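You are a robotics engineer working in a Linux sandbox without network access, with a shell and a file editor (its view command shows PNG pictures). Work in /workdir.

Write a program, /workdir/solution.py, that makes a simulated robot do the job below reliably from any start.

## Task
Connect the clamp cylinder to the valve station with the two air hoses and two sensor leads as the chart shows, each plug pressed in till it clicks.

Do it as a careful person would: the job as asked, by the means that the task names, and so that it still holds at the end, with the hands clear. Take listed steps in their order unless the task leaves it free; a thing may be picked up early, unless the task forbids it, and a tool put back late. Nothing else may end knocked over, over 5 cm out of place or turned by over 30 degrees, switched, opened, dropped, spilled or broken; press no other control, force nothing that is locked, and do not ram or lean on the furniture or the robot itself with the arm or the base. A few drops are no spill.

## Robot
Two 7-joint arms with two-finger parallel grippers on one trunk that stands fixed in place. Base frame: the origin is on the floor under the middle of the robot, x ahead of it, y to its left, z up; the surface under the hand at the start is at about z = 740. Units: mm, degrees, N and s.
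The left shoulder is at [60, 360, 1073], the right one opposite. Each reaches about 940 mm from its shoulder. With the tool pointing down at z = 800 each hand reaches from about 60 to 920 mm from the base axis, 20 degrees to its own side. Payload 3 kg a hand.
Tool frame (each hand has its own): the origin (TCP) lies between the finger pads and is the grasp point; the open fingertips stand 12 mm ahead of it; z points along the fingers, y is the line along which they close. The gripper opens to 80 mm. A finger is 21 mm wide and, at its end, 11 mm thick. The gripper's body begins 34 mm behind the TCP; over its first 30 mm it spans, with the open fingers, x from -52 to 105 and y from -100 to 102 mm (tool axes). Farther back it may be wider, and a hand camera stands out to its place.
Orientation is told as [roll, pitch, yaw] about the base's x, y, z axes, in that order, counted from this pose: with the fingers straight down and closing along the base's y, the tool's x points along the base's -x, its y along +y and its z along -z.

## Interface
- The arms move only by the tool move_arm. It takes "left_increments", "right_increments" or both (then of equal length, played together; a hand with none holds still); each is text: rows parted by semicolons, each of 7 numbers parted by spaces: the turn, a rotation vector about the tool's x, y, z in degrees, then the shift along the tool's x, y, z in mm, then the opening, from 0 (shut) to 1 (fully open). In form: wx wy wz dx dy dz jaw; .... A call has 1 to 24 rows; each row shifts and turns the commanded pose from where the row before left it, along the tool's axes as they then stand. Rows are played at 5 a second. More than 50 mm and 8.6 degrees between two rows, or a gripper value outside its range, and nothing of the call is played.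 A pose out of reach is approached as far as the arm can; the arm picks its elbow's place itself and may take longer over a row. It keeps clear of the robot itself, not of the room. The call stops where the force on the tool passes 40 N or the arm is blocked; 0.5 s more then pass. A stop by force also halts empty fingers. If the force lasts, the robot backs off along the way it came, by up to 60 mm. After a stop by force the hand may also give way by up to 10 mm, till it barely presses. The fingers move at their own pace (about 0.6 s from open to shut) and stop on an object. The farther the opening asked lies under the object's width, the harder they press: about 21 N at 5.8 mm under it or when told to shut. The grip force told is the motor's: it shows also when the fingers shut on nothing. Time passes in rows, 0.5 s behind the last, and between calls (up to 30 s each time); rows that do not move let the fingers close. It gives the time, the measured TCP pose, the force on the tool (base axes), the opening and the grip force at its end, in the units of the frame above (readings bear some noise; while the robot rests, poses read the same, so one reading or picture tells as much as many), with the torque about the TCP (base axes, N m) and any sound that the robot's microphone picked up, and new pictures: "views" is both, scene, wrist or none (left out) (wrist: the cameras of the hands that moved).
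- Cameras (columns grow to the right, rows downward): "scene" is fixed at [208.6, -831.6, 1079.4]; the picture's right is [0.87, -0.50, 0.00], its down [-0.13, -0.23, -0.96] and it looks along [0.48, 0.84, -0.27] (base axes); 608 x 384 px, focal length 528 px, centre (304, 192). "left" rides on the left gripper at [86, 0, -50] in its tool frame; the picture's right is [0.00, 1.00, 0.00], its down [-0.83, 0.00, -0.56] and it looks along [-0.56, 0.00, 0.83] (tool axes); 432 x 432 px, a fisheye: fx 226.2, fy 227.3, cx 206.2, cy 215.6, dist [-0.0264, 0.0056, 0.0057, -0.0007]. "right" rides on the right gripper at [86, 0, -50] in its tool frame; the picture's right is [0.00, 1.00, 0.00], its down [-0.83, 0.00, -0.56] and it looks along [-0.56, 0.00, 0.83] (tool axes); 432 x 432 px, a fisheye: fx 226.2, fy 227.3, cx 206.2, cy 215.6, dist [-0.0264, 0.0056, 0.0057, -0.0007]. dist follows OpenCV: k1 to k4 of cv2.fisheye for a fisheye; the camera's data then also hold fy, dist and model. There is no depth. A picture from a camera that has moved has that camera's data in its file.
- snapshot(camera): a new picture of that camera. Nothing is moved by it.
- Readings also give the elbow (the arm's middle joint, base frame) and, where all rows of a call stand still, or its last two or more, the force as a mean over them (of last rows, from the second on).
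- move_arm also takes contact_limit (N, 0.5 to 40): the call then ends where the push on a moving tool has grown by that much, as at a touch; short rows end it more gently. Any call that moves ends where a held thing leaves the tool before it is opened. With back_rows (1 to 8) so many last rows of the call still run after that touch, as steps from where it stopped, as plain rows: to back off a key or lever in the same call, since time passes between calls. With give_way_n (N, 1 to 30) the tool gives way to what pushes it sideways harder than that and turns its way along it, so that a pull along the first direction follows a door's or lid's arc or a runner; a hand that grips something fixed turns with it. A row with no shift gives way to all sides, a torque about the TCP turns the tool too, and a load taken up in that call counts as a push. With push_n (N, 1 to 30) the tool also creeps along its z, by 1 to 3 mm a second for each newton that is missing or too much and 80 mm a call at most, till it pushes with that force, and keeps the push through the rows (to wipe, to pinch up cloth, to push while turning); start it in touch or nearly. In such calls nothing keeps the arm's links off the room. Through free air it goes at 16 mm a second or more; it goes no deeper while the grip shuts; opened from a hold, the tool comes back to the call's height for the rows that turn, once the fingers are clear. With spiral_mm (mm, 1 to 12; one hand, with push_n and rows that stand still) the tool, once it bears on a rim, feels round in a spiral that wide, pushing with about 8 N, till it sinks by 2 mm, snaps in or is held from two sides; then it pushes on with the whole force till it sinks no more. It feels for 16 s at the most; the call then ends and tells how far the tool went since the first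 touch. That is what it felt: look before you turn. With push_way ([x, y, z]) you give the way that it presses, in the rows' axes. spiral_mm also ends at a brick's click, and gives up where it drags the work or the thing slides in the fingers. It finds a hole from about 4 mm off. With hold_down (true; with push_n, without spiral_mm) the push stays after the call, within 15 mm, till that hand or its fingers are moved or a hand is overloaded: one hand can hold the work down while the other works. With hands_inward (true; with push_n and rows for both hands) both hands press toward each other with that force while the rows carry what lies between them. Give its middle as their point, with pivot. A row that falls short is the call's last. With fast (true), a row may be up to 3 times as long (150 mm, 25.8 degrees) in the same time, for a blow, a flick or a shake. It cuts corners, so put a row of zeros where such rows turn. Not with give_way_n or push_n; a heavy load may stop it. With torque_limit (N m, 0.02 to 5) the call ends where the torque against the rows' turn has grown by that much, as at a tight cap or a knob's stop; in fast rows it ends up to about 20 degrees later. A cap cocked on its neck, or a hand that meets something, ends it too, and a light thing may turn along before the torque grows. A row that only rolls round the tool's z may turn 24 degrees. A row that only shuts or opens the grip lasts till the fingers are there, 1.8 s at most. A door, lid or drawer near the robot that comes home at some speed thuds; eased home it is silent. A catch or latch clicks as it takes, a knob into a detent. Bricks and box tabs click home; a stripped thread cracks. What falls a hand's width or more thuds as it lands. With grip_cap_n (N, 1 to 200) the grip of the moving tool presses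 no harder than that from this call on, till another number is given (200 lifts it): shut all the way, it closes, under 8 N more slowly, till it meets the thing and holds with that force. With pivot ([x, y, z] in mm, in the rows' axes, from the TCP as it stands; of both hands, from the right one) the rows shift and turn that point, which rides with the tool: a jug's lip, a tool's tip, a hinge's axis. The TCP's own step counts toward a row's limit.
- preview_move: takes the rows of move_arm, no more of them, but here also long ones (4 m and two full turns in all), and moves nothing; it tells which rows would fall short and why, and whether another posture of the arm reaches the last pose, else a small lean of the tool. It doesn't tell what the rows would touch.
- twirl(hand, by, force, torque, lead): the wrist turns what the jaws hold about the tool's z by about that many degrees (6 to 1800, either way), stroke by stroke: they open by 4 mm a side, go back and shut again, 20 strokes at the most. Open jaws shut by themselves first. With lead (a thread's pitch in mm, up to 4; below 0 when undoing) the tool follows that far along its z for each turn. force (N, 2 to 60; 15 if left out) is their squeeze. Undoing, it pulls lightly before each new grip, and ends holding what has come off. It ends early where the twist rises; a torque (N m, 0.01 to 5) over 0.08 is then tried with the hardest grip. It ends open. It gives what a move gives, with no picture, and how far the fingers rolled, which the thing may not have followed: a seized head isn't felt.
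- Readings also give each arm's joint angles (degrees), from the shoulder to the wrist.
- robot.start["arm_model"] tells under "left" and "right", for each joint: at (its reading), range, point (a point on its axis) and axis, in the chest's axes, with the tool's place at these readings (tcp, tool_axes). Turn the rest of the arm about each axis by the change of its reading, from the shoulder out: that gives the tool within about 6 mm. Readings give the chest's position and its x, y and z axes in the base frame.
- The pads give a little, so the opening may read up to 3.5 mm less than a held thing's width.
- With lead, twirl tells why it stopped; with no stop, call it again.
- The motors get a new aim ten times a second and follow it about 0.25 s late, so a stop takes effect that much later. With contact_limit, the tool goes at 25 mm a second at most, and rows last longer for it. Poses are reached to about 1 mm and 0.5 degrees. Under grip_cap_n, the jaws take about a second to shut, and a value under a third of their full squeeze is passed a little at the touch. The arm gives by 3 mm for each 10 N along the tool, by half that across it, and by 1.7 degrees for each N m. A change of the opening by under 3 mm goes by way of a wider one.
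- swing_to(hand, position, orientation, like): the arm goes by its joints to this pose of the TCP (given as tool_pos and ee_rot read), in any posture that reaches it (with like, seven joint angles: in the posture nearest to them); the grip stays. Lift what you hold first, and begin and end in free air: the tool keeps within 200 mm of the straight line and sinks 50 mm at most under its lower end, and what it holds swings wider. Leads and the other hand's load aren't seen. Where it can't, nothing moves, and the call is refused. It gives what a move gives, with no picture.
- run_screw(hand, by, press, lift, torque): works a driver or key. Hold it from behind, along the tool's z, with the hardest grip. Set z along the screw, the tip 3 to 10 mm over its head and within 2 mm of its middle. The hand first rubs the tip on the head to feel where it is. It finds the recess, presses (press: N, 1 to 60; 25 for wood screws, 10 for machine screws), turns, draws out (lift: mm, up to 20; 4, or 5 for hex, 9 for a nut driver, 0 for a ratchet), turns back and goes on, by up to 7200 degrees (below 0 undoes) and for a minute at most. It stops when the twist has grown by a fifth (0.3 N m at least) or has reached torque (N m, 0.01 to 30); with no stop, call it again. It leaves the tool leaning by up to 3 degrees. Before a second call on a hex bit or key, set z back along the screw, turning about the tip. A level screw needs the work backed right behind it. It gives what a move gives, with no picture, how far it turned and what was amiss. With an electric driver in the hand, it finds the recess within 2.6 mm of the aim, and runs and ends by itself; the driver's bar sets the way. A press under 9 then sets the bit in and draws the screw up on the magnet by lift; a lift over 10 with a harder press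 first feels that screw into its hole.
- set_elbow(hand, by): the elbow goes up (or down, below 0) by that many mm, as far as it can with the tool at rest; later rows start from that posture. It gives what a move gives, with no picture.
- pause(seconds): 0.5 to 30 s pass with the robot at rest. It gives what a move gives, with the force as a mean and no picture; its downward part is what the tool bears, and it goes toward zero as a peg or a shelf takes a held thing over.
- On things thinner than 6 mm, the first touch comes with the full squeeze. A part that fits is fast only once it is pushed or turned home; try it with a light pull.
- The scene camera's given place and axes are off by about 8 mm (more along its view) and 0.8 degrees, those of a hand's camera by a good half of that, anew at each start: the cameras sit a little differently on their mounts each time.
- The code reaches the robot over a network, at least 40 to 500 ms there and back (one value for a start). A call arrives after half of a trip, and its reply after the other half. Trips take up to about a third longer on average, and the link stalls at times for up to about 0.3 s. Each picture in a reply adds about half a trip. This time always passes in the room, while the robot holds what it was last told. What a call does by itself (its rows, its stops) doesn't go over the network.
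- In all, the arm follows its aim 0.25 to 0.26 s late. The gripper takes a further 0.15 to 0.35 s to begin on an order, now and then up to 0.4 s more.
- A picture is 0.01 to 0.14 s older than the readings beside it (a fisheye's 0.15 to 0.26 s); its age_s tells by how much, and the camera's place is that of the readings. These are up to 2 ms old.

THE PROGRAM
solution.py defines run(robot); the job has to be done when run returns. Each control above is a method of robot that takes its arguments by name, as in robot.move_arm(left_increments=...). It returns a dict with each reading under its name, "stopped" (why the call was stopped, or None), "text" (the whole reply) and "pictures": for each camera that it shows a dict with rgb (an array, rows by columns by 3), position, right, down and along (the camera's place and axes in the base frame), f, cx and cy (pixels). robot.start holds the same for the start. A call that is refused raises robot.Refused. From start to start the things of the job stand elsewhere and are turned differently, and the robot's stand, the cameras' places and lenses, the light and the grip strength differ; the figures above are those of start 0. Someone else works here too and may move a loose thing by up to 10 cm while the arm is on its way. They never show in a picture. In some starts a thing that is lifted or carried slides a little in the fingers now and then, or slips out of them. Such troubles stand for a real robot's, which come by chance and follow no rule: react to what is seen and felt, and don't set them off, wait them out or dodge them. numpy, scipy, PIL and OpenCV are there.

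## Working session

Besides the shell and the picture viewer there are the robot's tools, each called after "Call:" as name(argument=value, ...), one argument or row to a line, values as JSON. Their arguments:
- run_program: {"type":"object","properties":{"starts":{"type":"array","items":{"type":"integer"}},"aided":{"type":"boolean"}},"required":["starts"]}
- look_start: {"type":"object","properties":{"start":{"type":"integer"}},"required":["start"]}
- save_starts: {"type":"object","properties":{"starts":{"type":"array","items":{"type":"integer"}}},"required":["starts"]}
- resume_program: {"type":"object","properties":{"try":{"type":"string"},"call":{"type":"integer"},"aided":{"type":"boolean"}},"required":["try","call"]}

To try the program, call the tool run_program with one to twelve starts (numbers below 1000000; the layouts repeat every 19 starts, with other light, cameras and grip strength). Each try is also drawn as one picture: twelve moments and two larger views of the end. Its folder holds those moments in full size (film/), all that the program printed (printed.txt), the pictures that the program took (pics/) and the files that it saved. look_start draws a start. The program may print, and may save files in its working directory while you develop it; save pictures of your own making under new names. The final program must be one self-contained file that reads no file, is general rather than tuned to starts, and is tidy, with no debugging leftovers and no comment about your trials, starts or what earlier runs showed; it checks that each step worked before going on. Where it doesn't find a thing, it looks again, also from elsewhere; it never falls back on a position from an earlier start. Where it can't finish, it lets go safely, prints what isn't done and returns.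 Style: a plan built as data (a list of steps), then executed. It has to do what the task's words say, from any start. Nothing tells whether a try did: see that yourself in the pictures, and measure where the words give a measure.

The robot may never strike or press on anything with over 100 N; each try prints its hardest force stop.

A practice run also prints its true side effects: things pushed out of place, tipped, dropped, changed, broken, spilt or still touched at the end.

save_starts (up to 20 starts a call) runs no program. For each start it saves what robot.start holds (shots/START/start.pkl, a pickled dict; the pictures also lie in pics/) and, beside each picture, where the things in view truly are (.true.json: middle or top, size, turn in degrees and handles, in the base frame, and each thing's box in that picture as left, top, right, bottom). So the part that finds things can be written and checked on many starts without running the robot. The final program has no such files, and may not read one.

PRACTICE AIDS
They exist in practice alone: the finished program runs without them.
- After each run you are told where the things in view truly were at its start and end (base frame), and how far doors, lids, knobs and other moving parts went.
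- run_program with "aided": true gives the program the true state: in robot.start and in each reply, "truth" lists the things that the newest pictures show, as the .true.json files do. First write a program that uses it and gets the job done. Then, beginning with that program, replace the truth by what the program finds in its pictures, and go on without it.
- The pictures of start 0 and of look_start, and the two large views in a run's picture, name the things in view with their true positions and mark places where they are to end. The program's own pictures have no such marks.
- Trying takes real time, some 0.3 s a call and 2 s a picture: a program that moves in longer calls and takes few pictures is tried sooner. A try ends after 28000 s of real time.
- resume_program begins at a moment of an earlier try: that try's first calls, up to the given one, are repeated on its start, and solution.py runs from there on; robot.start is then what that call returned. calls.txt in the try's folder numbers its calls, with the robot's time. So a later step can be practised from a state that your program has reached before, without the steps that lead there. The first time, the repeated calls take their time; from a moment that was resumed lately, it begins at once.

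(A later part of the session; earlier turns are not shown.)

```bash
cd /workdir && ls -la . src dev runs && cat dev/build.sh && cat src/a_head.py src/b_view.py src/c_arm.py
```

```text
.:
total 96
drwxr-xr-x  9 agent agent  4096 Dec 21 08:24 .
drwxr-xr-x 22 root  root   4096 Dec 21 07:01 ..
drwxr-xr-x  2 agent agent  4096 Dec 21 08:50 dev
drwxr-xr-x  2 agent agent  4096 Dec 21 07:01 pics
drwxr-xr-x 30 agent agent  4096 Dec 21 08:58 runs
drwxr-xr-x 21 agent agent  4096 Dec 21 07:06 shots
-rw-r--r--  1 agent agent 58850 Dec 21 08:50 solution.py
drwxr-xr-x  2 agent agent  4096 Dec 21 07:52 src
drwxr-xr-x  3 agent agent  4096 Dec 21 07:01 start0
drwxr-xr-x  2 agent agent  4096 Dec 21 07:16 tmp

dev:
total 116
drwxr-xr-x 2 agent agent 4096 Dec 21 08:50 .
drwxr-xr-x 9 agent agent 4096 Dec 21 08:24 ..
-rw-r--r-- 1 agent agent 2524 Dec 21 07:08 base.py
-rwxr-xr-x 1 agent agent  238 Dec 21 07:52 build.sh
-rw-r--r-- 1 agent agent 1618 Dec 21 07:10 cam.py
-rw-r--r-- 1 agent agent 1331 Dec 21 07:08 e1.py
-rw-r--r-- 1 agent agent 1313 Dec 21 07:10 e2.py
-rw-r--r-- 1 agent agent 1828 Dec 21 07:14 e3.py
-rw-r--r-- 1 agent agent 1657 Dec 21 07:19 e4.py
-rw-r--r-- 1 agent agent 1756 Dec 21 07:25 e5.py
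-rw-r--r-- 1 agent agent 5948 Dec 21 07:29 e6.py
-rw-r--r-- 1 agent agent  727 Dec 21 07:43 lay.py
-rwxr-xr-x 1 agent agent  224 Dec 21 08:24 lg.sh
-rw-r--r-- 1 agent agent 1039 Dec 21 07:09 mont.py
-rw-r--r-- 1 agent agent 1820 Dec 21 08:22 off.py
-rw-r--r-- 1 agent agent  280 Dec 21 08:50 r1.py
-rw-r--r-- 1 agent agent  301 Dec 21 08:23 sub.py
-rw-r--r-- 1 agent agent  525 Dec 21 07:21 t1.py
-rw-r--r-- 1 agent agent  589 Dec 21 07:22 t2.py
-rw-r--r-- 1 agent agent  846 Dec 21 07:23 t3.py
-rw-r--r-- 1 agent agent 2027 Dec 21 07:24 t4.py
-rw-r--r-- 1 agent agent  708 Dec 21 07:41 t5.py
-rw-r--r-- 1 agent agent 1022 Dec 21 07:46 t6.py
-rw-r--r-- 1 agent agent  504 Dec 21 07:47 t7.py
-rw-r--r-- 1 agent agent 1538 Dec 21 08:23 t8.py
-rw-r--r-- 1 agent agent  569 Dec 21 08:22 t9.py
-rw-r--r-- 1 agent agent 1248 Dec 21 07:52 tail.py

runs:
total 120
drwxr-xr-x 30 agent agent 4096 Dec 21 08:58 .
drwxr-xr-x  9 agent agent 4096 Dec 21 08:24 ..
drwxr-xr-x  4 agent agent 4096 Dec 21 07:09 002_start0
drwxr-xr-x  4 agent agent 4096 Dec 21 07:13 003_start0
drwxr-xr-x  4 agent agent 4096 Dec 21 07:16 004_start0
drwxr-xr-x  4 agent agent 4096 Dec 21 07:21 005_start0
drwxr-xr-x  4 agent agent 4096 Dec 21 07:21 005_start14
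drwxr-xr-x  4 agent agent 4096 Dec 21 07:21 005_start18
drwxr-xr-x  4 agent agent 4096 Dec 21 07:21 005_start2
drwxr-xr-x  4 agent agent 4096 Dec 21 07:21 005_start7
drwxr-xr-x  4 agent agent 4096 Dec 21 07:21 005_start9
drwxr-xr-x  4 agent agent 4096 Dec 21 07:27 006_start0
drwxr-xr-x  4 agent agent 4096 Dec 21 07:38 007_start0
drwxr-xr-x  4 agent agent 4096 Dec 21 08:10 008_start0
drwxr-xr-x  4 agent agent 4096 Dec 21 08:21 008_start14
drwxr-xr-x  4 agent agent 4096 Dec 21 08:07 008_start18
drwxr-xr-x  4 agent agent 4096 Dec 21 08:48 009_start20
drwxr-xr-x  4 agent agent 4096 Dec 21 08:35 009_start21
drwxr-xr-x  4 agent agent 4096 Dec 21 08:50 009_start22
drwxr-xr-x  4 agent agent 4096 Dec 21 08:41 009_start23
drwxr-xr-x  4 agent agent 4096 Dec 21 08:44 009_start24
drwxr-xr-x  4 agent agent 4096 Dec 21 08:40 009_start25
drwxr-xr-x  4 agent agent 4096 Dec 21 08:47 009_start26
drwxr-xr-x  4 agent agent 4096 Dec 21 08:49 009_start27
drwxr-xr-x  4 agent agent 4096 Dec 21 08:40 009_start28
drwxr-xr-x  4 agent agent 4096 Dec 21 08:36 009_start29
drwxr-xr-x  4 agent agent 4096 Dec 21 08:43 009_start30
drwxr-xr-x  4 agent agent 4096 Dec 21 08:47 009_start31
drwxr-xr-x  3 agent agent 4096 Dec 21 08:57 010_start21
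drwxr-xr-x  3 agent agent 4096 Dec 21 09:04 011_start20

src:
total 80
drwxr-xr-x 2 agent agent  4096 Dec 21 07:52 .
drwxr-xr-x 9 agent agent  4096 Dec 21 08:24 ..
-rw-r--r-- 1 agent agent  2076 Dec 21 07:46 a_head.py
-rw-r--r-- 1 agent agent  4301 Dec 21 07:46 b_view.py
-rw-r--r-- 1 agent agent  4084 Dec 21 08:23 c_arm.py
-rw-r--r-- 1 agent agent  5526 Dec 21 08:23 d_device.py
-rw-r--r-- 1 agent agent 12350 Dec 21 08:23 e_table.py
-rw-r--r-- 1 agent agent  1993 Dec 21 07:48 f_chart.py
-rw-r--r-- 1 agent agent  7281 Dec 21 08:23 g_room.py
-rw-r--r-- 1 agent agent 19711 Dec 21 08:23 h_job.py
#!/bin/bash
# build.sh [final]
cd /workdir
if [ "$1" = final ]; then cat src/*.py | grep -v '#dev$' > solution.py; else cat src/*.py dev/tail.py > solution.py; fi
python3 -m py_compile solution.py && wc -l solution.py; rm -rf __pycache__
"""Connect the clamp cylinder to the valve station as the chart shows.

Lengths are in mm and angles in degrees, in the base frame unless said otherwise.
A "line" is an air hose or a sensor lead, and is named by its colour.
"""
import itertools
import math
from dataclasses import dataclass, replace

import cv2
import numpy as np
from scipy.optimize import least_squares
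from scipy.spatial.transform import Rotation

AHEAD, LEFT, UP = np.eye(3)
SIDE = {"left": 1.0, "right": -1.0}
OTHER = {"left": "right", "right": "left"}
TABLE = 740.0


class Trouble(Exception):
    """A step did not come out as meant."""


# ---------------------------------------------------------------- geometry

def unit(v):
    v = np.asarray(v, float)
    return v / (np.linalg.norm(v) + 1e-12)


def distance(a, b):
    return float(np.linalg.norm(np.subtract(a, b)))


def heading(angle):
    return np.array([math.cos(math.radians(angle)), math.sin(math.radians(angle)), 0.0])


def angle_of(v):
    return math.degrees(math.atan2(v[1], v[0]))


def wrap(angle):
    return (angle + 180.0) % 360.0 - 180.0


def turn(axis, angle):
    return Rotation.from_rotvec(unit(axis) * math.radians(angle)).as_matrix()


def at_height(point, z):
    return np.array([point[0], point[1], z])


@dataclass
class Pose:
    """A tool's place: its camera trails behind `yaw`, and its fingers lean toward `yaw` by `lean`."""

    at: np.ndarray
    yaw: float = 0.0
    lean: float = 0.0
    roll: float = 0.0

    @property
    def axes(self):
        return Rotation.from_euler("xyz", [self.roll, -self.lean, self.yaw], degrees=True).as_matrix() * [-1, 1, -1]

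    def moved(self, shift):
        return replace(self, at=self.at + shift)

    def raised(self, z):
        return replace(self, at=at_height(self.at, max(self.at[2], z)))

    def swing(self, other):
        return math.hypot(other.yaw - self.yaw, other.lean - self.lean) + abs(other.roll - self.roll)

    def toward(self, other, share):
        return Pose(*(a + (b - a) * share for a, b in zip(vars(self).values(), vars(other).values())))


# ---------------------------------------------------------------- cameras

LENS = np.array([86.0, 0.0, -50.0])
LENS_AXES = np.array([[0.0, 1.0, 0.0], [-0.8275, 0.0, -0.5614], [-0.5614, 0.0, 0.8275]])


class View:
    """A picture with its camera; `fix` is the mount's error (turn in rad, shift in mm)."""

    def __init__(self, picture, fix=None, opening=80.0):
        self.picture, self.opening = picture, opening
        self.rgb = picture["rgb"]
        u, _, vt = np.linalg.svd(np.array([picture[k] for k in ("right", "down", "along")], float))
        self.axes = u @ vt
        self.centre = np.array(picture["position"], float)
        self.tool = self.axes.T @ LENS_AXES
        self.tcp = self.centre - self.tool @ LENS
        if fix is not None:
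            self.centre = self.centre + fix[3:6] @ self.axes
            self.axes = Rotation.from_rotvec(fix[:3]).as_matrix() @ self.axes
        self.focal = np.array([picture["f"], picture.get("fy", picture["f"])])
        self.middle = np.array([picture["cx"], picture["cy"]])
        self.dist = picture["dist"]

    def bend(self, t):
        k, t2 = self.dist, t * t
        return 1 + t2 * (k[0] + t2 * (k[1] + t2 * (k[2] + t2 * k[3])))

    def pixel(self, points):
        q = (np.asarray(points, float) - self.centre) @ self.axes.T
        r = np.hypot(q[..., 0], q[..., 1]) + 1e-9
        t = np.arctan2(r, q[..., 2])
        return q[..., :2] * (t * self.bend(t) / r)[..., None] * self.focal + self.middle

    def ray(self, pixels):
        q = (np.asarray(pixels, float) - self.middle) / self.focal
        r = np.hypot(q[..., 0], q[..., 1]) + 1e-9
        t = r
        for _ in range(8):
            t = r / self.bend(t)
        return np.concatenate([q * (np.sin(t) / r)[..., None], np.cos(t)[..., None]], -1) @ self.axes

    def on_level(self, pixels, z):
        d = self.ray(pixels)
        return self.centre + d * ((z - self.centre[2]) / d[..., 2])[..., None]

    def sample(self, points, image=None):
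        uv = self.pixel(points).astype(np.float32)
        return cv2.remap(self.rgb if image is None else image, uv[..., 0], uv[..., 1], cv2.INTER_LINEAR)

    def blocked(self, points, origin, axes, boxes):
        """Whether the lines of sight to `points` pass through any of the boxes (low corner, high corner)."""
        start = ((self.centre - origin) @ axes).astype(np.float32)
        d = ((points - self.centre) @ axes).astype(np.float32)
        inverse = [1 / np.where(abs(d[..., k]) < 1e-6, 1e-6, d[..., k]) for k in range(3)]
        hit = np.zeros(points.shape[:-1], bool)
        for low, high in boxes:
            enter, leave = 0.0, 1.0
            for k in range(3):
                a, b = (low[k] - start[k]) * inverse[k], (high[k] - start[k]) * inverse[k]
                enter, leave = np.maximum(enter, np.minimum(a, b)), np.minimum(leave, np.maximum(a, b))
            hit |= enter < leave
        return hit

    def shows(self, points):
        """Whether points lie in the picture and are not behind the hand itself."""
        uv = self.pixel(points)
        inside = (uv > 2).all(-1) & (uv < np.array(self.rgb.shape[1::-1]) - 3).all(-1)
        inside &= np.linalg.norm(uv - self.middle, axis=-1) < 1.02 * self.focal[0]
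        boxes, w = [((-52, -110, -100), (24, 110, -31))], self.opening / 2
        for near, far, z0, z1 in ((w - 2, w + 15, -12, 14), (w + 2, w + 32, -40, -5)):
            boxes += [((-13, near, z0), (13, far, z1)), ((-13, -far, z0), (13, -near, z1))]
        return inside & ~self.blocked(points, self.tcp, self.tool, boxes)


class Grid:
    """A level raster seen from above: rows run along `yaw`, columns to its left."""

    def __init__(self, centre, half, step, yaw=0.0):
        self.centre, self.step = np.array(centre, float), step
        self.half = np.array([int(half[0] / step), int(half[1] / step)])
        self.axes = np.array([heading(yaw), heading(yaw + 90)])
        self.shape = tuple(2 * self.half + 1)

    def point(self, cells):
        return self.centre + ((np.asarray(cells, float) - self.half) * self.step) @ self.axes

    def cell(self, points):
        return (np.asarray(points, float) - self.centre) @ self.axes.T / self.step + self.half

    def points(self):
        return self.point(np.stack(np.indices(self.shape), -1))


# ---------------------------------------------------------------- arms

STILL = [0.0] * 6


def unwound(hand, pose):
    """The same pose, its yaw counted the way round that this hand's wrist can turn."""
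    return replace(pose, yaw=SIDE[hand] * (wrap(pose.yaw * SIDE[hand] + 60) - 60))


class Arms:
    """Moves the hands through poses and keeps the newest readings."""

    def __init__(self, robot):
        self.robot = robot
        self.state = dict(robot.start)
        self.opening = {hand: float(robot.start[hand + "_width"]) for hand in SIDE}
        self.fix = {hand: np.zeros(6) for hand in SIDE}
        self.sounds = []

    def note(self, reply):
        self.state.update(reply)
        self.sounds.append(str(reply.get("heard")))
        return reply

    def pose(self, hand):
        roll, pitch, yaw = self.state[hand + "_ee_rot"]
        return unwound(hand, Pose(np.array(self.state[hand + "_tool_pos"], float), yaw, -pitch, roll))

    def width(self, hand):
        return self.state[hand + "_width"]

    def rows(self, hand, way, step, spin, ease):
        """Rows that lead through the poses of `way`; with `ease` they slow down at both ends."""
        poses = [self.pose(hand)] + [unwound(hand, pose) for pose in way]
        legs = list(zip(poses, poses[1:]))
        marks = np.cumsum([0.0] + [max(distance(a.at, b.at) / step, a.swing(b) / spin, 1e-6) for a, b in legs])
        speed = np.ones(math.ceil(marks[-1]))
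        if ease:
            speed = np.concatenate([[0.4], np.ones(max(0, math.ceil(marks[-1] - 1.1))), [0.5, 0.2]])
        rows, last = [], poses[0]
        for s in np.cumsum(speed) / speed.sum() * marks[-1]:
            i = min(int(np.searchsorted(marks, s, "right")) - 1, len(legs) - 1)
            pose = legs[i][0].toward(legs[i][1], (s - marks[i]) / (marks[i + 1] - marks[i]))
            back = last.axes.T
            rows.append([*Rotation.from_matrix(back @ pose.axes).as_rotvec(degrees=True), *(back @ (pose.at - last.at))])
            last = pose
        return rows

    def text(self, hand, rows):
        jaw = min(1.0, self.opening[hand] / 80.0)
        return "; ".join(" ".join(f"{v:.4f}" for v in (*row, jaw)) for row in rows)

    def play(self, rows, **options):
        """Play rows for one or both hands; ends early where a call is stopped."""
        count = max(len(r) for r in rows.values())
        rows = {hand: r + [STILL] * (count - len(r)) for hand, r in rows.items()}
        size = math.ceil(count / math.ceil(count / 24))
        for i in range(0, count, size):
            parts = {hand + "_increments": self.text(hand, r[i:i + size]) for hand, r in rows.items()}
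            reply = self.note(self.robot.move_arm(**parts, **options))
            if reply["stopped"]:
                break
        return reply

    def go(self, ways, step=40.0, spin=8.0):
        """Move through free air; every hand has to arrive."""
        reply = self.play({hand: self.rows(hand, way, step, spin, True) for hand, way in ways.items()})
        if reply["stopped"]:
            raise Trouble("a move was stopped: " + reply["stopped"])
        for hand, way in ways.items():
            now, goal = self.pose(hand), unwound(hand, way[-1])
            if distance(now.at, goal.at) > 10 or now.swing(goal) > 6:
                raise Trouble(f"the {hand} hand fell short of its goal")

    def feel(self, hand, goal, step, limit=3.0):
        """Move slowly toward a pose, only as far as a light touch; tells whether the hand was stopped."""
        rows = self.rows(hand, [goal], step, 3.0, False)
        return bool(self.play({hand: rows}, contact_limit=limit)["stopped"])

    def jaw(self, hand, opening):
        self.opening[hand] = opening
        self.play({hand: [STILL] * 3})
        return self.width(hand)

    def look(self, *hands):
        """New views from the cameras of these hands, once they have come to rest."""
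        self.note(self.robot.pause(seconds=0.5))
        return [View(self.robot.snapshot(camera=hand)["pictures"][hand], self.fix[hand], self.width(hand)) for hand in hands]
```

```bash
cd /workdir && cat src/g_room.py src/h_job.py
```

```text
# ---------------------------------------------------------------- where a hand can work

TILT = 45.0
PLUG_JAW, LINE_JAW = 21.0, 14.0
FINGERTIP = 12.0
SLACK = 200.0
CROWDED = 22.0


def box_faces(low, high):
    """Points on the faces of a box."""
    points = np.stack(np.meshgrid(*(np.linspace(a, b, math.ceil((b - a) / 12) + 1) for a, b in zip(low, high))), -1)
    return points[((points == low) | (points == high)).any(-1)]


PALM = np.concatenate([box_faces((-30, -100, -100), (30, 102, -34)), box_faces((-52, -21, -87), (-29, 21, -45)),
                       box_faces((70, -20, -70), (105, 20, -38)), box_faces((-50, -50, -250), (50, 50, -100))])
FINGER = np.concatenate([box_faces((-10.5, 0, -10), (10.5, 11, FINGERTIP)), box_faces((-10.5, 4, -34), (10.5, 24, -10))])


def in_reach(hand, pose):
    """Whether the arm is long enough for a pose, and its last joint turns far enough."""
    fingers = pose.axes[:, 2]
    arm = pose.at - 207 * fingers - np.array([60.0, 360 * SIDE[hand], 1073.0])
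    stretch = math.hypot(np.linalg.norm(np.cross(arm, fingers)) - 88, arm @ fingers)
    wrist = SIDE[hand] * (unwound(hand, pose).yaw - angle_of(arm))
    return 230 < stretch < 695 and -195 < wrist < 105


class Bench:
    """The two devices, each under the name of the hand that serves it, and the plugs seated in them."""

    def __init__(self):
        self.devices, self.seated = {}, {}

    @property
    def middle(self):
        return np.mean([device.centre for device in self.devices.values()], axis=0)

    @property
    def row(self):
        return min(device.centre[0] for device in self.devices.values())

    def on_plate(self, points, margin=0.0):
        return np.any([device.on_plate(points, margin) for device in self.devices.values()], axis=0)

    def has_room(self, pose, opening, margin, spare_lines=True):
        """Whether a hand keeps clear of the devices, the seated plugs, their lines and the chart behind."""
        finger = FINGER + opening / 2 * LEFT
        points = pose.at + np.concatenate([PALM, finger, finger * (1, -1, 1)]) @ pose.axes.T
        for device in self.devices.values():
            q = (points - device.centre) @ device.axes()
            q = q[q[:, 0] > -25 - margin]
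            boxes = device.boxes(margin, self.seated) + [((70 - margin, -190, -99), (300, 190, 300))]
            for low, high in boxes + spare_lines * device.arches(margin, self.seated):
                if ((q > low) & (q < high)).all(-1).any():
                    return False
        return True


def pick_pose(plug):
    """The hand leans back over the line, so that it can later hold the plug upright from the front."""
    return Pose(at_height(plug.centre - 1.5 * heading(plug.yaw), TABLE + 16), plug.yaw - 180, -TILT)


def hover_pose(pose):
    return pose.moved(66 * UP + (40 * heading(pose.yaw) if pose.lean else 0))


def can_pick(bench, hand, plug, margin=4.0):
    poses = pick_pose(plug), hover_pose(pick_pose(plug))
    return (abs(wrap(plug.yaw - 90 * SIDE[hand])) < 115 and not bench.on_plate(plug.centre, 30)
            and all(in_reach(hand, pose) and bench.has_room(pose, PLUG_JAW, margin) for pose in poses))


@dataclass
class Hold:
    """A grip from above on a plug, or on its line `back` mm behind it."""

    hand: str
    pose: Pose
    back: float
    cost: float

    @property
    def opening(self):
        return LINE_JAW if self.back else PLUG_JAW


def holds_from_above(bench, top, plug, missed):
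    """The ways to take hold of a plug or its line in order to shift it, best first."""
    path, holds = top.follow(plug), []
    spots = [(0, plug.centre, plug.yaw + 180)]
    spots += [(20 + 5 * i, path[i], angle_of(path[i + 2] - path[i - 2])) for i in range(4, min(len(path) - 2, 50), 2)]
    for back, point, along in spots:
        opening, radius, rolls = (LINE_JAW, 2.5, (0, 4)) if back else (PLUG_JAW, RADIUS, (0, 5, 9, 13))
        if back and (bench.on_plate(point, 22) or top.read(top.layers[plug.colour], point) < 0.3):
            continue
        cost = back + 60 * bool(back) + 4 * top.crowding(plug.colour, point, along, radius, opening)
        cost += 120 * sum(distance(point, spot) < 15 for spot in missed)
        for hand, yaw in itertools.product(SIDE, (along, along + 180)):
            for roll in sorted({*rolls, *(-r for r in rolls)}, key=abs):
                depth = max(FINGERTIP + (opening / 2 + 11) * math.sin(math.radians(abs(roll))), 0 if back else 14.5) - RADIUS
                pose = Pose(point, yaw, 0.0, roll)
                pose = pose.moved(-depth * pose.axes[:, 2])
                if in_reach(hand, pose) and bench.has_room(pose, opening, 2.5, spare_lines=False):
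                    awkward = abs(roll) + 15 * (yaw != along) + 0.2 * max(0.0, SIDE[hand] * (bench.middle[1] + 70 - point[1]))
                    holds.append(Hold(hand, pose, back, cost + awkward + 40 * (not bench.has_room(pose, opening, 0.0))))
                    break
    return sorted(holds, key=lambda hold: hold.cost)


def carried(pose, plug, goal):
    """Where a hand that holds a plug has to go for the plug to arrive at `goal`."""
    swing = wrap(goal.yaw - plug.yaw)
    return Pose(pose.at + goal.centre - plug.centre + (turn(UP, swing) - np.eye(3)) @ (pose.at - plug.centre), pose.yaw + swing)


def better_place(bench, top, hand, plug, hold, far_end, length, balked):
    """A free spot where `hand` can pick a plug up; `far_end` is the line's other plug, or the socket that holds it."""
    if isinstance(far_end, Plug):
        pivot, taut = far_end.centre, length + 43
        near, far = max(340, distance(pivot, plug.centre) - 60), taut + 60
    else:
        pivot, taut = at_height(far_end, plug.centre[2]), np.inf
        near, far = length - 190, length - 60
    clutter, bearing, goals = top.clutter_without(plug), angle_of(plug.centre - pivot), []
    for centre in Grid(plug.centre, (300, 300), 10.0).points().reshape(-1, 3):
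        reach, way = distance(centre, pivot), angle_of(centre - pivot)
        if (near <= reach <= far and centre[0] < bench.row - 30 and abs(wrap(way - 90 * SIDE[hand])) < 80
                and all(distance(centre, spot) > 40 for spot in balked)):
            cost = distance(centre, plug.centre) + abs(reach - distance(plug.centre, pivot))
            yaw = way + np.clip(0.4 * wrap(way - bearing) + 0.5 * wrap(plug.yaw - bearing), -20, 20)
            goals.append((cost, max(0.0, reach - taut), Plug(plug.colour, centre, yaw)))
    best, least = None, np.inf
    for cost, drag, goal in sorted(goals, key=lambda entry: entry[0]):
        if cost > least:
            break
        cost += top.area(clutter, goal.centre, goal.yaw, 0.5, 27, 24) + 0.15 * top.area(clutter, goal.centre, goal.yaw, 28, 42, 24)
        if drag and cost < least:
            dragged = replace(far_end, centre=far_end.centre - drag * heading(far_end.yaw))
            cost += 80 * (can_pick(bench, OTHER[hand], far_end) and not can_pick(bench, OTHER[hand], dragged, 10))
        pose = carried(hold.pose, plug, goal)
        if (cost < least and all(can_pick(bench, hand, replace(goal, yaw=goal.yaw + off), 16) for off in (-10, 10))
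                and in_reach(hold.hand, pose) and bench.has_room(pose, 30, 5)):
            best, least = goal, cost
    return best


# ---------------------------------------------------------------- the job

PIN = 12.0
HALF_BODY = 13.5
CARRY_HEIGHT = TABLE + 150
LOOKOUTS = ((0, 0, 0), (-70, 110, -40), (50, -70, -50), (30, 150, -90))


@dataclass
class Grip:
    """What a hand holds: where to put it down, and the plug's middle in the tool's axes."""

    colour: str
    rest: Pose
    offset: np.ndarray = None


class Job:
    def __init__(self, robot):
        self.arms, self.bench = Arms(robot), Bench()
        self.wiring, self.order, self.grips = {}, [], {}
        self.balked, self.missed = [], []  # spots where a pick, or a hold from above, has failed

    # ---- getting about

    def lookout(self, hand, k=0):
        """A place high in front of the devices from which a hand's camera sees its half of the table."""
        x, y = (self.bench.row - 200, self.bench.middle[1] + 70) if len(self.bench.devices) == 2 else (560, -20)
        dx, dy, dz = LOOKOUTS[k % len(LOOKOUTS)]
        return Pose(np.array([max(x, 500) + dx, y + SIDE[hand] * (240 + dy), TABLE + 290 + dz]), 0.0, -6.0)

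    def in_front(self, pose):
        """The same pose at carrying height or above, and well in front of the devices."""
        spare = self.bench.row - 130 - pose.at[0] if self.bench.seated or self.grips else 0.0
        return pose.raised(CARRY_HEIGHT).moved(min(0.0, spare) * AHEAD)

    def way_to(self, hand, goal):
        """Up, across and down again, clear of what lies on the table and of the connected lines."""
        start = self.arms.pose(hand)
        way = [start.raised(TABLE + 80), self.in_front(start), self.in_front(goal).raised(TABLE + 170)]
        return way + [replace(way[-1], at=at_height(way[-1].at, goal.at[2])), goal]

    def travel(self, hand, goal, opening=None):
        """Take an empty hand somewhere; the other one makes way if it is empty too."""
        other = OTHER[hand]
        if other not in self.grips:
            aside = self.lookout(other)
            aside.at[1] = SIDE[other] * max(SIDE[other] * aside.at[1], SIDE[other] * goal.at[1] + 420)
            if SIDE[other] * (self.arms.pose(other).at[1] - aside.at[1]) < -30 or self.arms.pose(other).at[2] < TABLE + 190:
                self.arms.go({other: self.way_to(other, aside)})
        if opening is not None:
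            self.arms.opening[hand] = opening
        self.arms.go({hand: self.way_to(hand, goal)})

    def withdraw(self, k=0):
        """Both hands to their lookouts."""
        ways = {hand: self.way_to(hand, self.lookout(hand, k)) for hand in SIDE}
        self.arms.opening = dict.fromkeys(SIDE, 80.0)
        self.arms.go(ways)

    # ---- looking

    def find_devices(self, attempt):
        self.withdraw(attempt)
        views = self.arms.look(*SIDE)
        found = {hand: find_device(views, names) for hand, names in SOCKETS.items()}
        if None in found.values():
            raise Trouble("the valve station and the cylinder are not both in view")
        self.bench.devices = found

    def measure_sockets(self, hand, attempt):
        """Close views from four sides tell both the sockets' places and how the camera sits on the hand."""
        device = self.bench.devices[hand]
        if attempt:
            self.withdraw(attempt)
            device = find_device(self.arms.look(*SIDE), SOCKETS[hand]) or device
        bearing = angle_of(device.centre - (60, 360 * SIDE[hand], 0))
        pictures = []
        for lean, twist, offset in ((10, -75, (15, 0, 75)), (10, 75, (15, 0, 75)), (5, 0, (25, 0, 95)), (25, 0, (20, 0, 110))):
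            axes = Pose(device.centre, bearing, lean).axes @ turn(UP, (twist + bearing) * (1 - 0.15 * attempt))
            roll, pitch, yaw = Rotation.from_matrix(axes * [-1, 1, -1]).as_euler("xyz", degrees=True)
            pose = Pose(device.centre + offset, yaw, -pitch, roll)
            while not in_reach(hand, pose) and pose.at[0] > device.centre[0] - 60:
                pose = pose.moved(-10 * AHEAD)
            if pictures:
                self.arms.go({hand: [pose]})
            else:
                self.travel(hand, pose)
            pictures.append(self.arms.look(hand)[0].picture)
        fit = calibrate(pictures, device)
        if fit is None:
            raise Trouble("the sockets do not show clearly")
        self.bench.devices[hand], self.arms.fix[hand] = fit
        log(hand, fit[0].centre, fit[0].yaw, fit[1][3:])  #dev

    def read_chart(self, attempt):
        hand = "right" if attempt % 2 == 0 else "left"
        lens = at_height(self.bench.middle + (-90, (0, 0, 80, -80)[attempt % 4], 0), TABLE + 300)
        pose = Pose(lens, 0.0, 34.0)
        self.travel(hand, pose.moved(-pose.axes @ LENS))
        self.wiring = read_wiring(self.arms.look(hand)[0], self.bench.middle) or {}
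        if not self.wiring:
            raise Trouble("the chart cannot be read")

    def survey(self, k=0):
        self.withdraw(k)
        near, far = 290.0, self.bench.row + 110
        grid = Grid(((near + far) / 2, self.bench.middle[1] + 60, TABLE + RADIUS), ((far - near) / 2, 560), 1.0)
        return Top(self.arms.look(*SIDE), grid, self.bench)

    def close_look(self, hand, point):
        return Top(self.arms.look(hand), Grid(at_height(point, TABLE + RADIUS), (80, 80), 0.5), self.bench)

    def sort_lines(self, attempt):
        """Lines on top come first; then hoses before leads, a line in another's way, and the shorter one."""
        top = self.survey(attempt)
        plugs = {colour: top.plugs(colour)[:2] for colour in COLOURS}
        paths = {colour: max(map(top.follow, plugs[colour]), key=len, default=()) for colour in COLOURS}
        dump(top, 'sort', sum(plugs.values(), []))  #dev
        traced = [colour for colour in COLOURS if len(paths[colour]) >= 40]
        if len(traced) < len(COLOURS) and attempt < 2:
            raise Trouble("not all four lines are in view")
        hinders = dict.fromkeys(itertools.product(COLOURS, COLOURS), 0)
        for a, b in itertools.permutations(traced, 2):
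            hinders[a, b] += any(top.area(top.layers[a], plug.centre, plug.yaw, 9, 23, 10) > CROWDED for plug in plugs[b])
            for spot in crossings(paths[a][:-8], paths[b][:-8]):
                hinders[a, b] += 10 * (top.unbroken(a, paths[a], spot) > top.unbroken(b, paths[b], spot))
                log('crossing', a, b, spot, top.unbroken(a, paths[a], spot) * 10, top.unbroken(b, paths[b], spot) * 10)  #dev
        self.order, waiting = [], sorted(COLOURS, key=self.span)
        while waiting:
            first = min(waiting, key=lambda c: sum(hinders[other, c] for other in waiting) - 3 * (self.wiring[c]["left"] in AIR))
            self.order.append(first)
            waiting.remove(first)

    # ---- one line

    def socket(self, colour, hand):
        return self.bench.devices[hand].socket(self.wiring[colour][hand])

    def span(self, colour):
        return distance(self.socket(colour, "left"), self.socket(colour, "right"))

    def open_ends(self, colour):
        return [hand for hand in SIDE if self.wiring[colour][hand] not in self.bench.seated]

    def find_plugs(self, colour, first):
        """The loose plugs of a line, each under the hand that is to plug it in."""
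        hands = self.open_ends(colour)
        for k in range(first, first + len(LOOKOUTS)):
            top = self.survey(k)
            plugs = sorted(top.plugs(colour), key=lambda plug: -plug.score - min(len(top.follow(plug)), 30) / 100)[:len(hands)]
            log('plugs', colour, [(p.centre[:2].round(), round(p.yaw), round(p.score, 2)) for p in plugs]); dump(top, colour, plugs)  #dev
            if len(plugs) == len(hands):
                return top, dict(zip(hands, sorted(plugs, key=lambda plug: -plug.centre[1])))
        raise Trouble(f"a {colour} plug is not to be seen")

    def lies_well(self, hand, plug, top):
        crowding = top.crowding(plug.colour, plug.centre, plug.yaw, RADIUS, PLUG_JAW)
        log('lies', hand, crowding, can_pick(self.bench, hand, plug))  #dev
        return (crowding < CROWDED and can_pick(self.bench, hand, plug)
                and all(distance(plug.centre, spot) > 15 for spot in self.balked))

    def connect(self, colour, attempt):
        """Shift the line's plugs till they can be picked up, then take both ends to their sockets."""
        for _ in range(7):
            if not self.open_ends(colour):
                return
            top, plugs = self.find_plugs(colour, attempt // 3)
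            awkward = [hand for hand, plug in plugs.items() if not self.lies_well(hand, plug, top)]
            if len(plugs) == 2 and plugs["left"].centre[1] - plugs["right"].centre[1] < 300:
                awkward.append(min(SIDE, key=lambda hand: SIDE[hand] * (plugs[hand].centre[1] - self.bench.middle[1])))
            if awkward:
                self.shift(max(awkward, key=lambda hand: plugs[hand].centre[0]), plugs, top)
                continue
            for hand, plug in plugs.items():
                self.pick(hand, plug)
            self.present()
            for hand in plugs:
                self.insert(hand)
            return
        raise Trouble(f"the {colour} plugs cannot be laid ready")

    def seen_again(self, hand, plug):
        """The plug as the hand's camera sees it from close by; it must not have been moved meanwhile."""
        top = self.close_look(hand, plug.centre)
        near = min(top.plugs(plug.colour), key=lambda other: distance(other.centre, plug.centre), default=None)
        log('close', hand, near and (near.centre, round(near.yaw), round(near.score, 2)))  #dev
        if near is None or distance(near.centre, plug.centre) > 35 or abs(wrap(near.yaw - plug.yaw)) > 35:
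            raise Trouble(f"the {plug.colour} plug is no longer where it was")
        return top, near

    def grasp(self, hand, pose, press, widths):
        """Come down onto a pose by feel, `press` mm further if nothing stops the hand, and shut the fingers."""
        if not (self.arms.feel(hand, pose.moved(45 * UP), 5.0, 8.0) or self.arms.feel(hand, pose.moved(10 * UP), 5.0, 8.0)):
            self.arms.feel(hand, pose.moved(-press * UP), 2.0)
        short = self.arms.pose(hand).at[2] - pose.at[2]
        width = self.arms.jaw(hand, 0.0) if short < 4.5 else 0.0
        log('grasp', hand, short, width)  #dev
        if not widths[0] < width < widths[1]:
            (self.balked if pose.lean else self.missed).append(at_height(pose.at, TABLE + RADIUS))
            raise Trouble(f"the {hand} hand did not get hold")

    def shift(self, owner, plugs, top):
        """Move a plug that lies badly to a spot where its hand can pick it up."""
        plug = plugs[owner]
        far_end = plugs.get(OTHER[owner], self.socket(plug.colour, OTHER[owner]))
        for hold in holds_from_above(self.bench, top, plug, self.missed)[:6]:
            goal = better_place(self.bench, top, owner, plug, hold, far_end, self.span(plug.colour) + SLACK, self.balked)
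            if goal is not None:
                break
        else:
            raise Trouble(f"there is no way to shift the {plug.colour} plug")
        log('shift', hold.hand, hold.back, hold.pose.roll, round(hold.cost), plug.centre, round(plug.yaw), '->', goal.centre, round(goal.yaw))  #dev
        hand, pose = hold.hand, hold.pose
        self.travel(hand, hover_pose(pose), hold.opening)
        if hold.back:
            spot = at_height(pose.at, TABLE + RADIUS)
            pose = pose.moved(self.close_look(hand, spot).line_offset(plug.colour, spot, pose.yaw))
            self.grasp(hand, pose, 4.0, (1.0, 8.0))
        else:
            near = self.seen_again(hand, plug)[1]
            pose, plug = replace(carried(pose, plug, near), roll=pose.roll), near
            self.grasp(hand, pose, 0.0, (10.0, 20.0))
        self.grips[hand] = Grip(plug.colour, carried(pose, plug, goal))
        rest = self.grips[hand].rest
        self.arms.go({hand: [pose.moved(35 * UP), rest.moved(35 * UP), rest.moved(12 * UP)]}, step=16, spin=5)
        self.put_down(hand)

    def put_down(self, hand):
        """Lower what the hand holds till it touches the table, and let go."""
        grip = self.grips[hand]
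        self.arms.feel(hand, grip.rest.moved(-3 * UP), 3.0)
        self.arms.jaw(hand, self.arms.width(hand) + 10)
        del self.grips[hand]
        self.arms.go({hand: [self.arms.pose(hand).moved(60 * UP)]}, step=20)

    def pick(self, hand, plug):
        """Take a plug off the table and hold it up, out of the other hand's way."""
        self.travel(hand, hover_pose(pick_pose(plug)), PLUG_JAW)
        top, plug = self.seen_again(hand, plug)
        if not self.lies_well(hand, plug, top):
            self.balked.append(plug.centre)
            raise Trouble(f"the {plug.colour} plug does not lie free")
        self.grasp(hand, pick_pose(plug), 6.0, (11.5, 15.5))
        pose = self.arms.pose(hand)
        self.grips[hand] = Grip(plug.colour, pose, pose.axes.T @ (plug.centre - pose.at) * (1, 0, 1))
        spy(self, hand, 'picked')  #dev
        lifted = Pose(pose.at + 75 * UP + 25 * heading(pose.yaw), pose.yaw)
        self.arms.go({hand: [pose.moved(20 * UP), lifted]}, step=14, spin=6)
        self.check_hold(hand)

    def check_hold(self, hand):
        if self.arms.width(hand) < 10:
            raise Trouble(f"the plug has slipped from the {hand} hand")

    def seat_pose(self, hand):
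        """Where the hand is when the plug that it holds sits in its socket."""
        grip = self.grips[hand]
        pose = Pose(self.socket(grip.colour, hand) + HALF_BODY * UP, self.bench.devices[hand].yaw, TILT)
        return pose.moved(-pose.axes @ grip.offset)

    def present(self):
        """Bring the held plugs, pins down, in front of their sockets; the right hand leaves room for the left."""
        ready = {hand: self.seat_pose(hand).moved(-70 * AHEAD).raised(CARRY_HEIGHT) for hand in self.grips}
        if len(ready) == 2:
            ready["right"].at[1] = min(ready["right"].at[1], ready["left"].at[1] - 260)
        self.arms.go({hand: [self.in_front(self.arms.pose(hand))] for hand in ready}, step=20)
        self.arms.go({hand: [pose] for hand, pose in ready.items()}, step=20, spin=6)
        for hand in ready:
            self.check_hold(hand)

    def insert(self, hand):
        """Bring the plug in over its socket from the front, press it home and let go."""
        colour = self.grips[hand].colour
        for spiral in (4, 6, 9, 11):
            seat = self.seat_pose(hand)
            over = seat.moved((PIN + 12) * UP)
            self.arms.go({hand: [over.moved(20 * UP - 60 * AHEAD), over.moved(-25 * AHEAD)]}, step=16)
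            spy(self, hand, 'front')  #dev
            self.arms.feel(hand, over, 4.0, 8.0)
            self.check_hold(hand)
            if self.arms.feel(hand, seat.moved(-6 * UP), 1.5) and self.press(hand, seat, spiral):
                self.bench.seated[self.wiring[colour][hand]] = colour
                self.let_go(hand)
                return
            self.check_hold(hand)
            self.arms.go({hand: [self.arms.pose(hand).raised(over.at[2]), over.moved(20 * UP - 40 * AHEAD)]}, step=8)
        raise Trouble(f"the {colour} plug does not click into {self.wiring[colour][hand]}")

    def press(self, hand, seat, spiral):
        """Press a plug that touches its socket down into it; tells whether it has latched."""
        log('contact', hand, self.arms.pose(hand).at - seat.at)  #dev
        del self.arms.sounds[:-1]
        for options in ({"push_n": 20, "spiral_mm": spiral}, {"push_n": 28}):
            reply = self.arms.play({hand: [STILL] * 8}, push_way=(self.arms.pose(hand).axes.T @ -UP).tolist(), **options)
            pose, clicked = self.arms.pose(hand), any(word in sound for sound in self.arms.sounds for word in ("snap", "click"))
            log('push', pose.at - seat.at, reply.get('heard'), self.arms.width(hand), str(reply['stopped'])[29:80])  #dev
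            held = self.arms.feel(hand, pose.moved(5 * UP), 0.6, 4.0) and self.arms.width(hand) > 10
            log('pull', held, self.arms.pose(hand).at - pose.at)  #dev
            if clicked or not held:
                return held
        return distance(pose.at, seat.at) < 3.5

    def let_go(self, hand):
        self.arms.jaw(hand, 24.0)
        del self.grips[hand]
        pose = self.arms.pose(hand)
        self.arms.go({hand: [pose.moved(25 * (UP - AHEAD)), pose.moved(60 * UP - 110 * AHEAD)]}, step=16)
        self.arms.go({hand: self.way_to(hand, self.lookout(hand))})

    # ---- putting things right

    def recover(self):
        """Lay down whatever is still held, and lift the empty hands off the table."""
        for hand in SIDE:
            if hand in self.grips and self.arms.width(hand) < 1:
                del self.grips[hand]
            if hand not in self.grips:
                if self.arms.opening[hand] == 0:
                    self.arms.jaw(hand, max(self.arms.width(hand) + 8, LINE_JAW))
                self.arms.go({hand: self.way_to(hand, self.lookout(hand, 1))}, step=25)
        for hand, grip in self.grips.items():
            if grip.offset is not None and OTHER[hand] not in self.open_ends(grip.colour):
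                reach = self.span(grip.colour) + SLACK - 110
                yaw = SIDE[hand] * (90 + math.degrees(math.asin(190 / reach)))
                grip.rest = pick_pose(Plug(grip.colour, self.socket(grip.colour, OTHER[hand]) + reach * heading(yaw), yaw))
        if self.grips:
            self.arms.go({hand: [self.in_front(self.arms.pose(hand))] for hand in self.grips}, step=20)
            above = {hand: replace(grip.rest, lean=0.0).moved(70 * UP + 20 * heading(grip.rest.yaw)) for hand, grip in self.grips.items()}
            self.arms.go({hand: [pose] for hand, pose in above.items()}, step=20, spin=6)
        for hand in list(self.grips):
            self.arms.go({hand: [self.grips[hand].rest.moved(20 * UP)]}, step=14, spin=6)
            self.put_down(hand)
            self.arms.go({hand: self.way_to(hand, self.lookout(hand, 1))})


# ---------------------------------------------------------------- the plan

@dataclass
class Step:
    title: str
    action: object
    arguments: tuple = ()
    attempts: int = 4


def execute(job, plan):
    """Carry out the steps in turn, each with a few attempts; returns those that failed."""
    failed = []
    for step in plan:
        for attempt in range(step.attempts):
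            try:
                log('=====', step.title, attempt, job.arms.state['time_s'])  #dev
                step.action(*step.arguments, attempt)
                break
            except (Trouble, job.arms.robot.Refused) as trouble:
                print(f"{step.title}: {trouble}"[:150])
                log('TROUBLE', job.arms.state['time_s'], str(trouble))  #dev
                try:
                    job.recover()
                except Trouble as t:
                    log('RECOVER TROUBLE', str(t))  #dev
        else:
            failed.append(step)
    return failed


def run(robot):
    job = Job(robot)
    preparation = [
        Step("find the valve station and the cylinder", job.find_devices),
        Step("measure the valve station's sockets", job.measure_sockets, ("left",)),
        Step("measure the cylinder's sockets", job.measure_sockets, ("right",)),
        Step("read the chart", job.read_chart),
        Step("see which lines lie on top", job.sort_lines),
    ]
    if execute(job, preparation):
        return
    plan = [Step(f"connect {colour}", job.connect, (colour,), 5) for colour in job.order]
    failed = execute(job, plan)
    job.survey(); robot.snapshot(camera='scene')  #dev
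    print("not done:", [s.title for s in failed], job.arms.state['time_s'])
```

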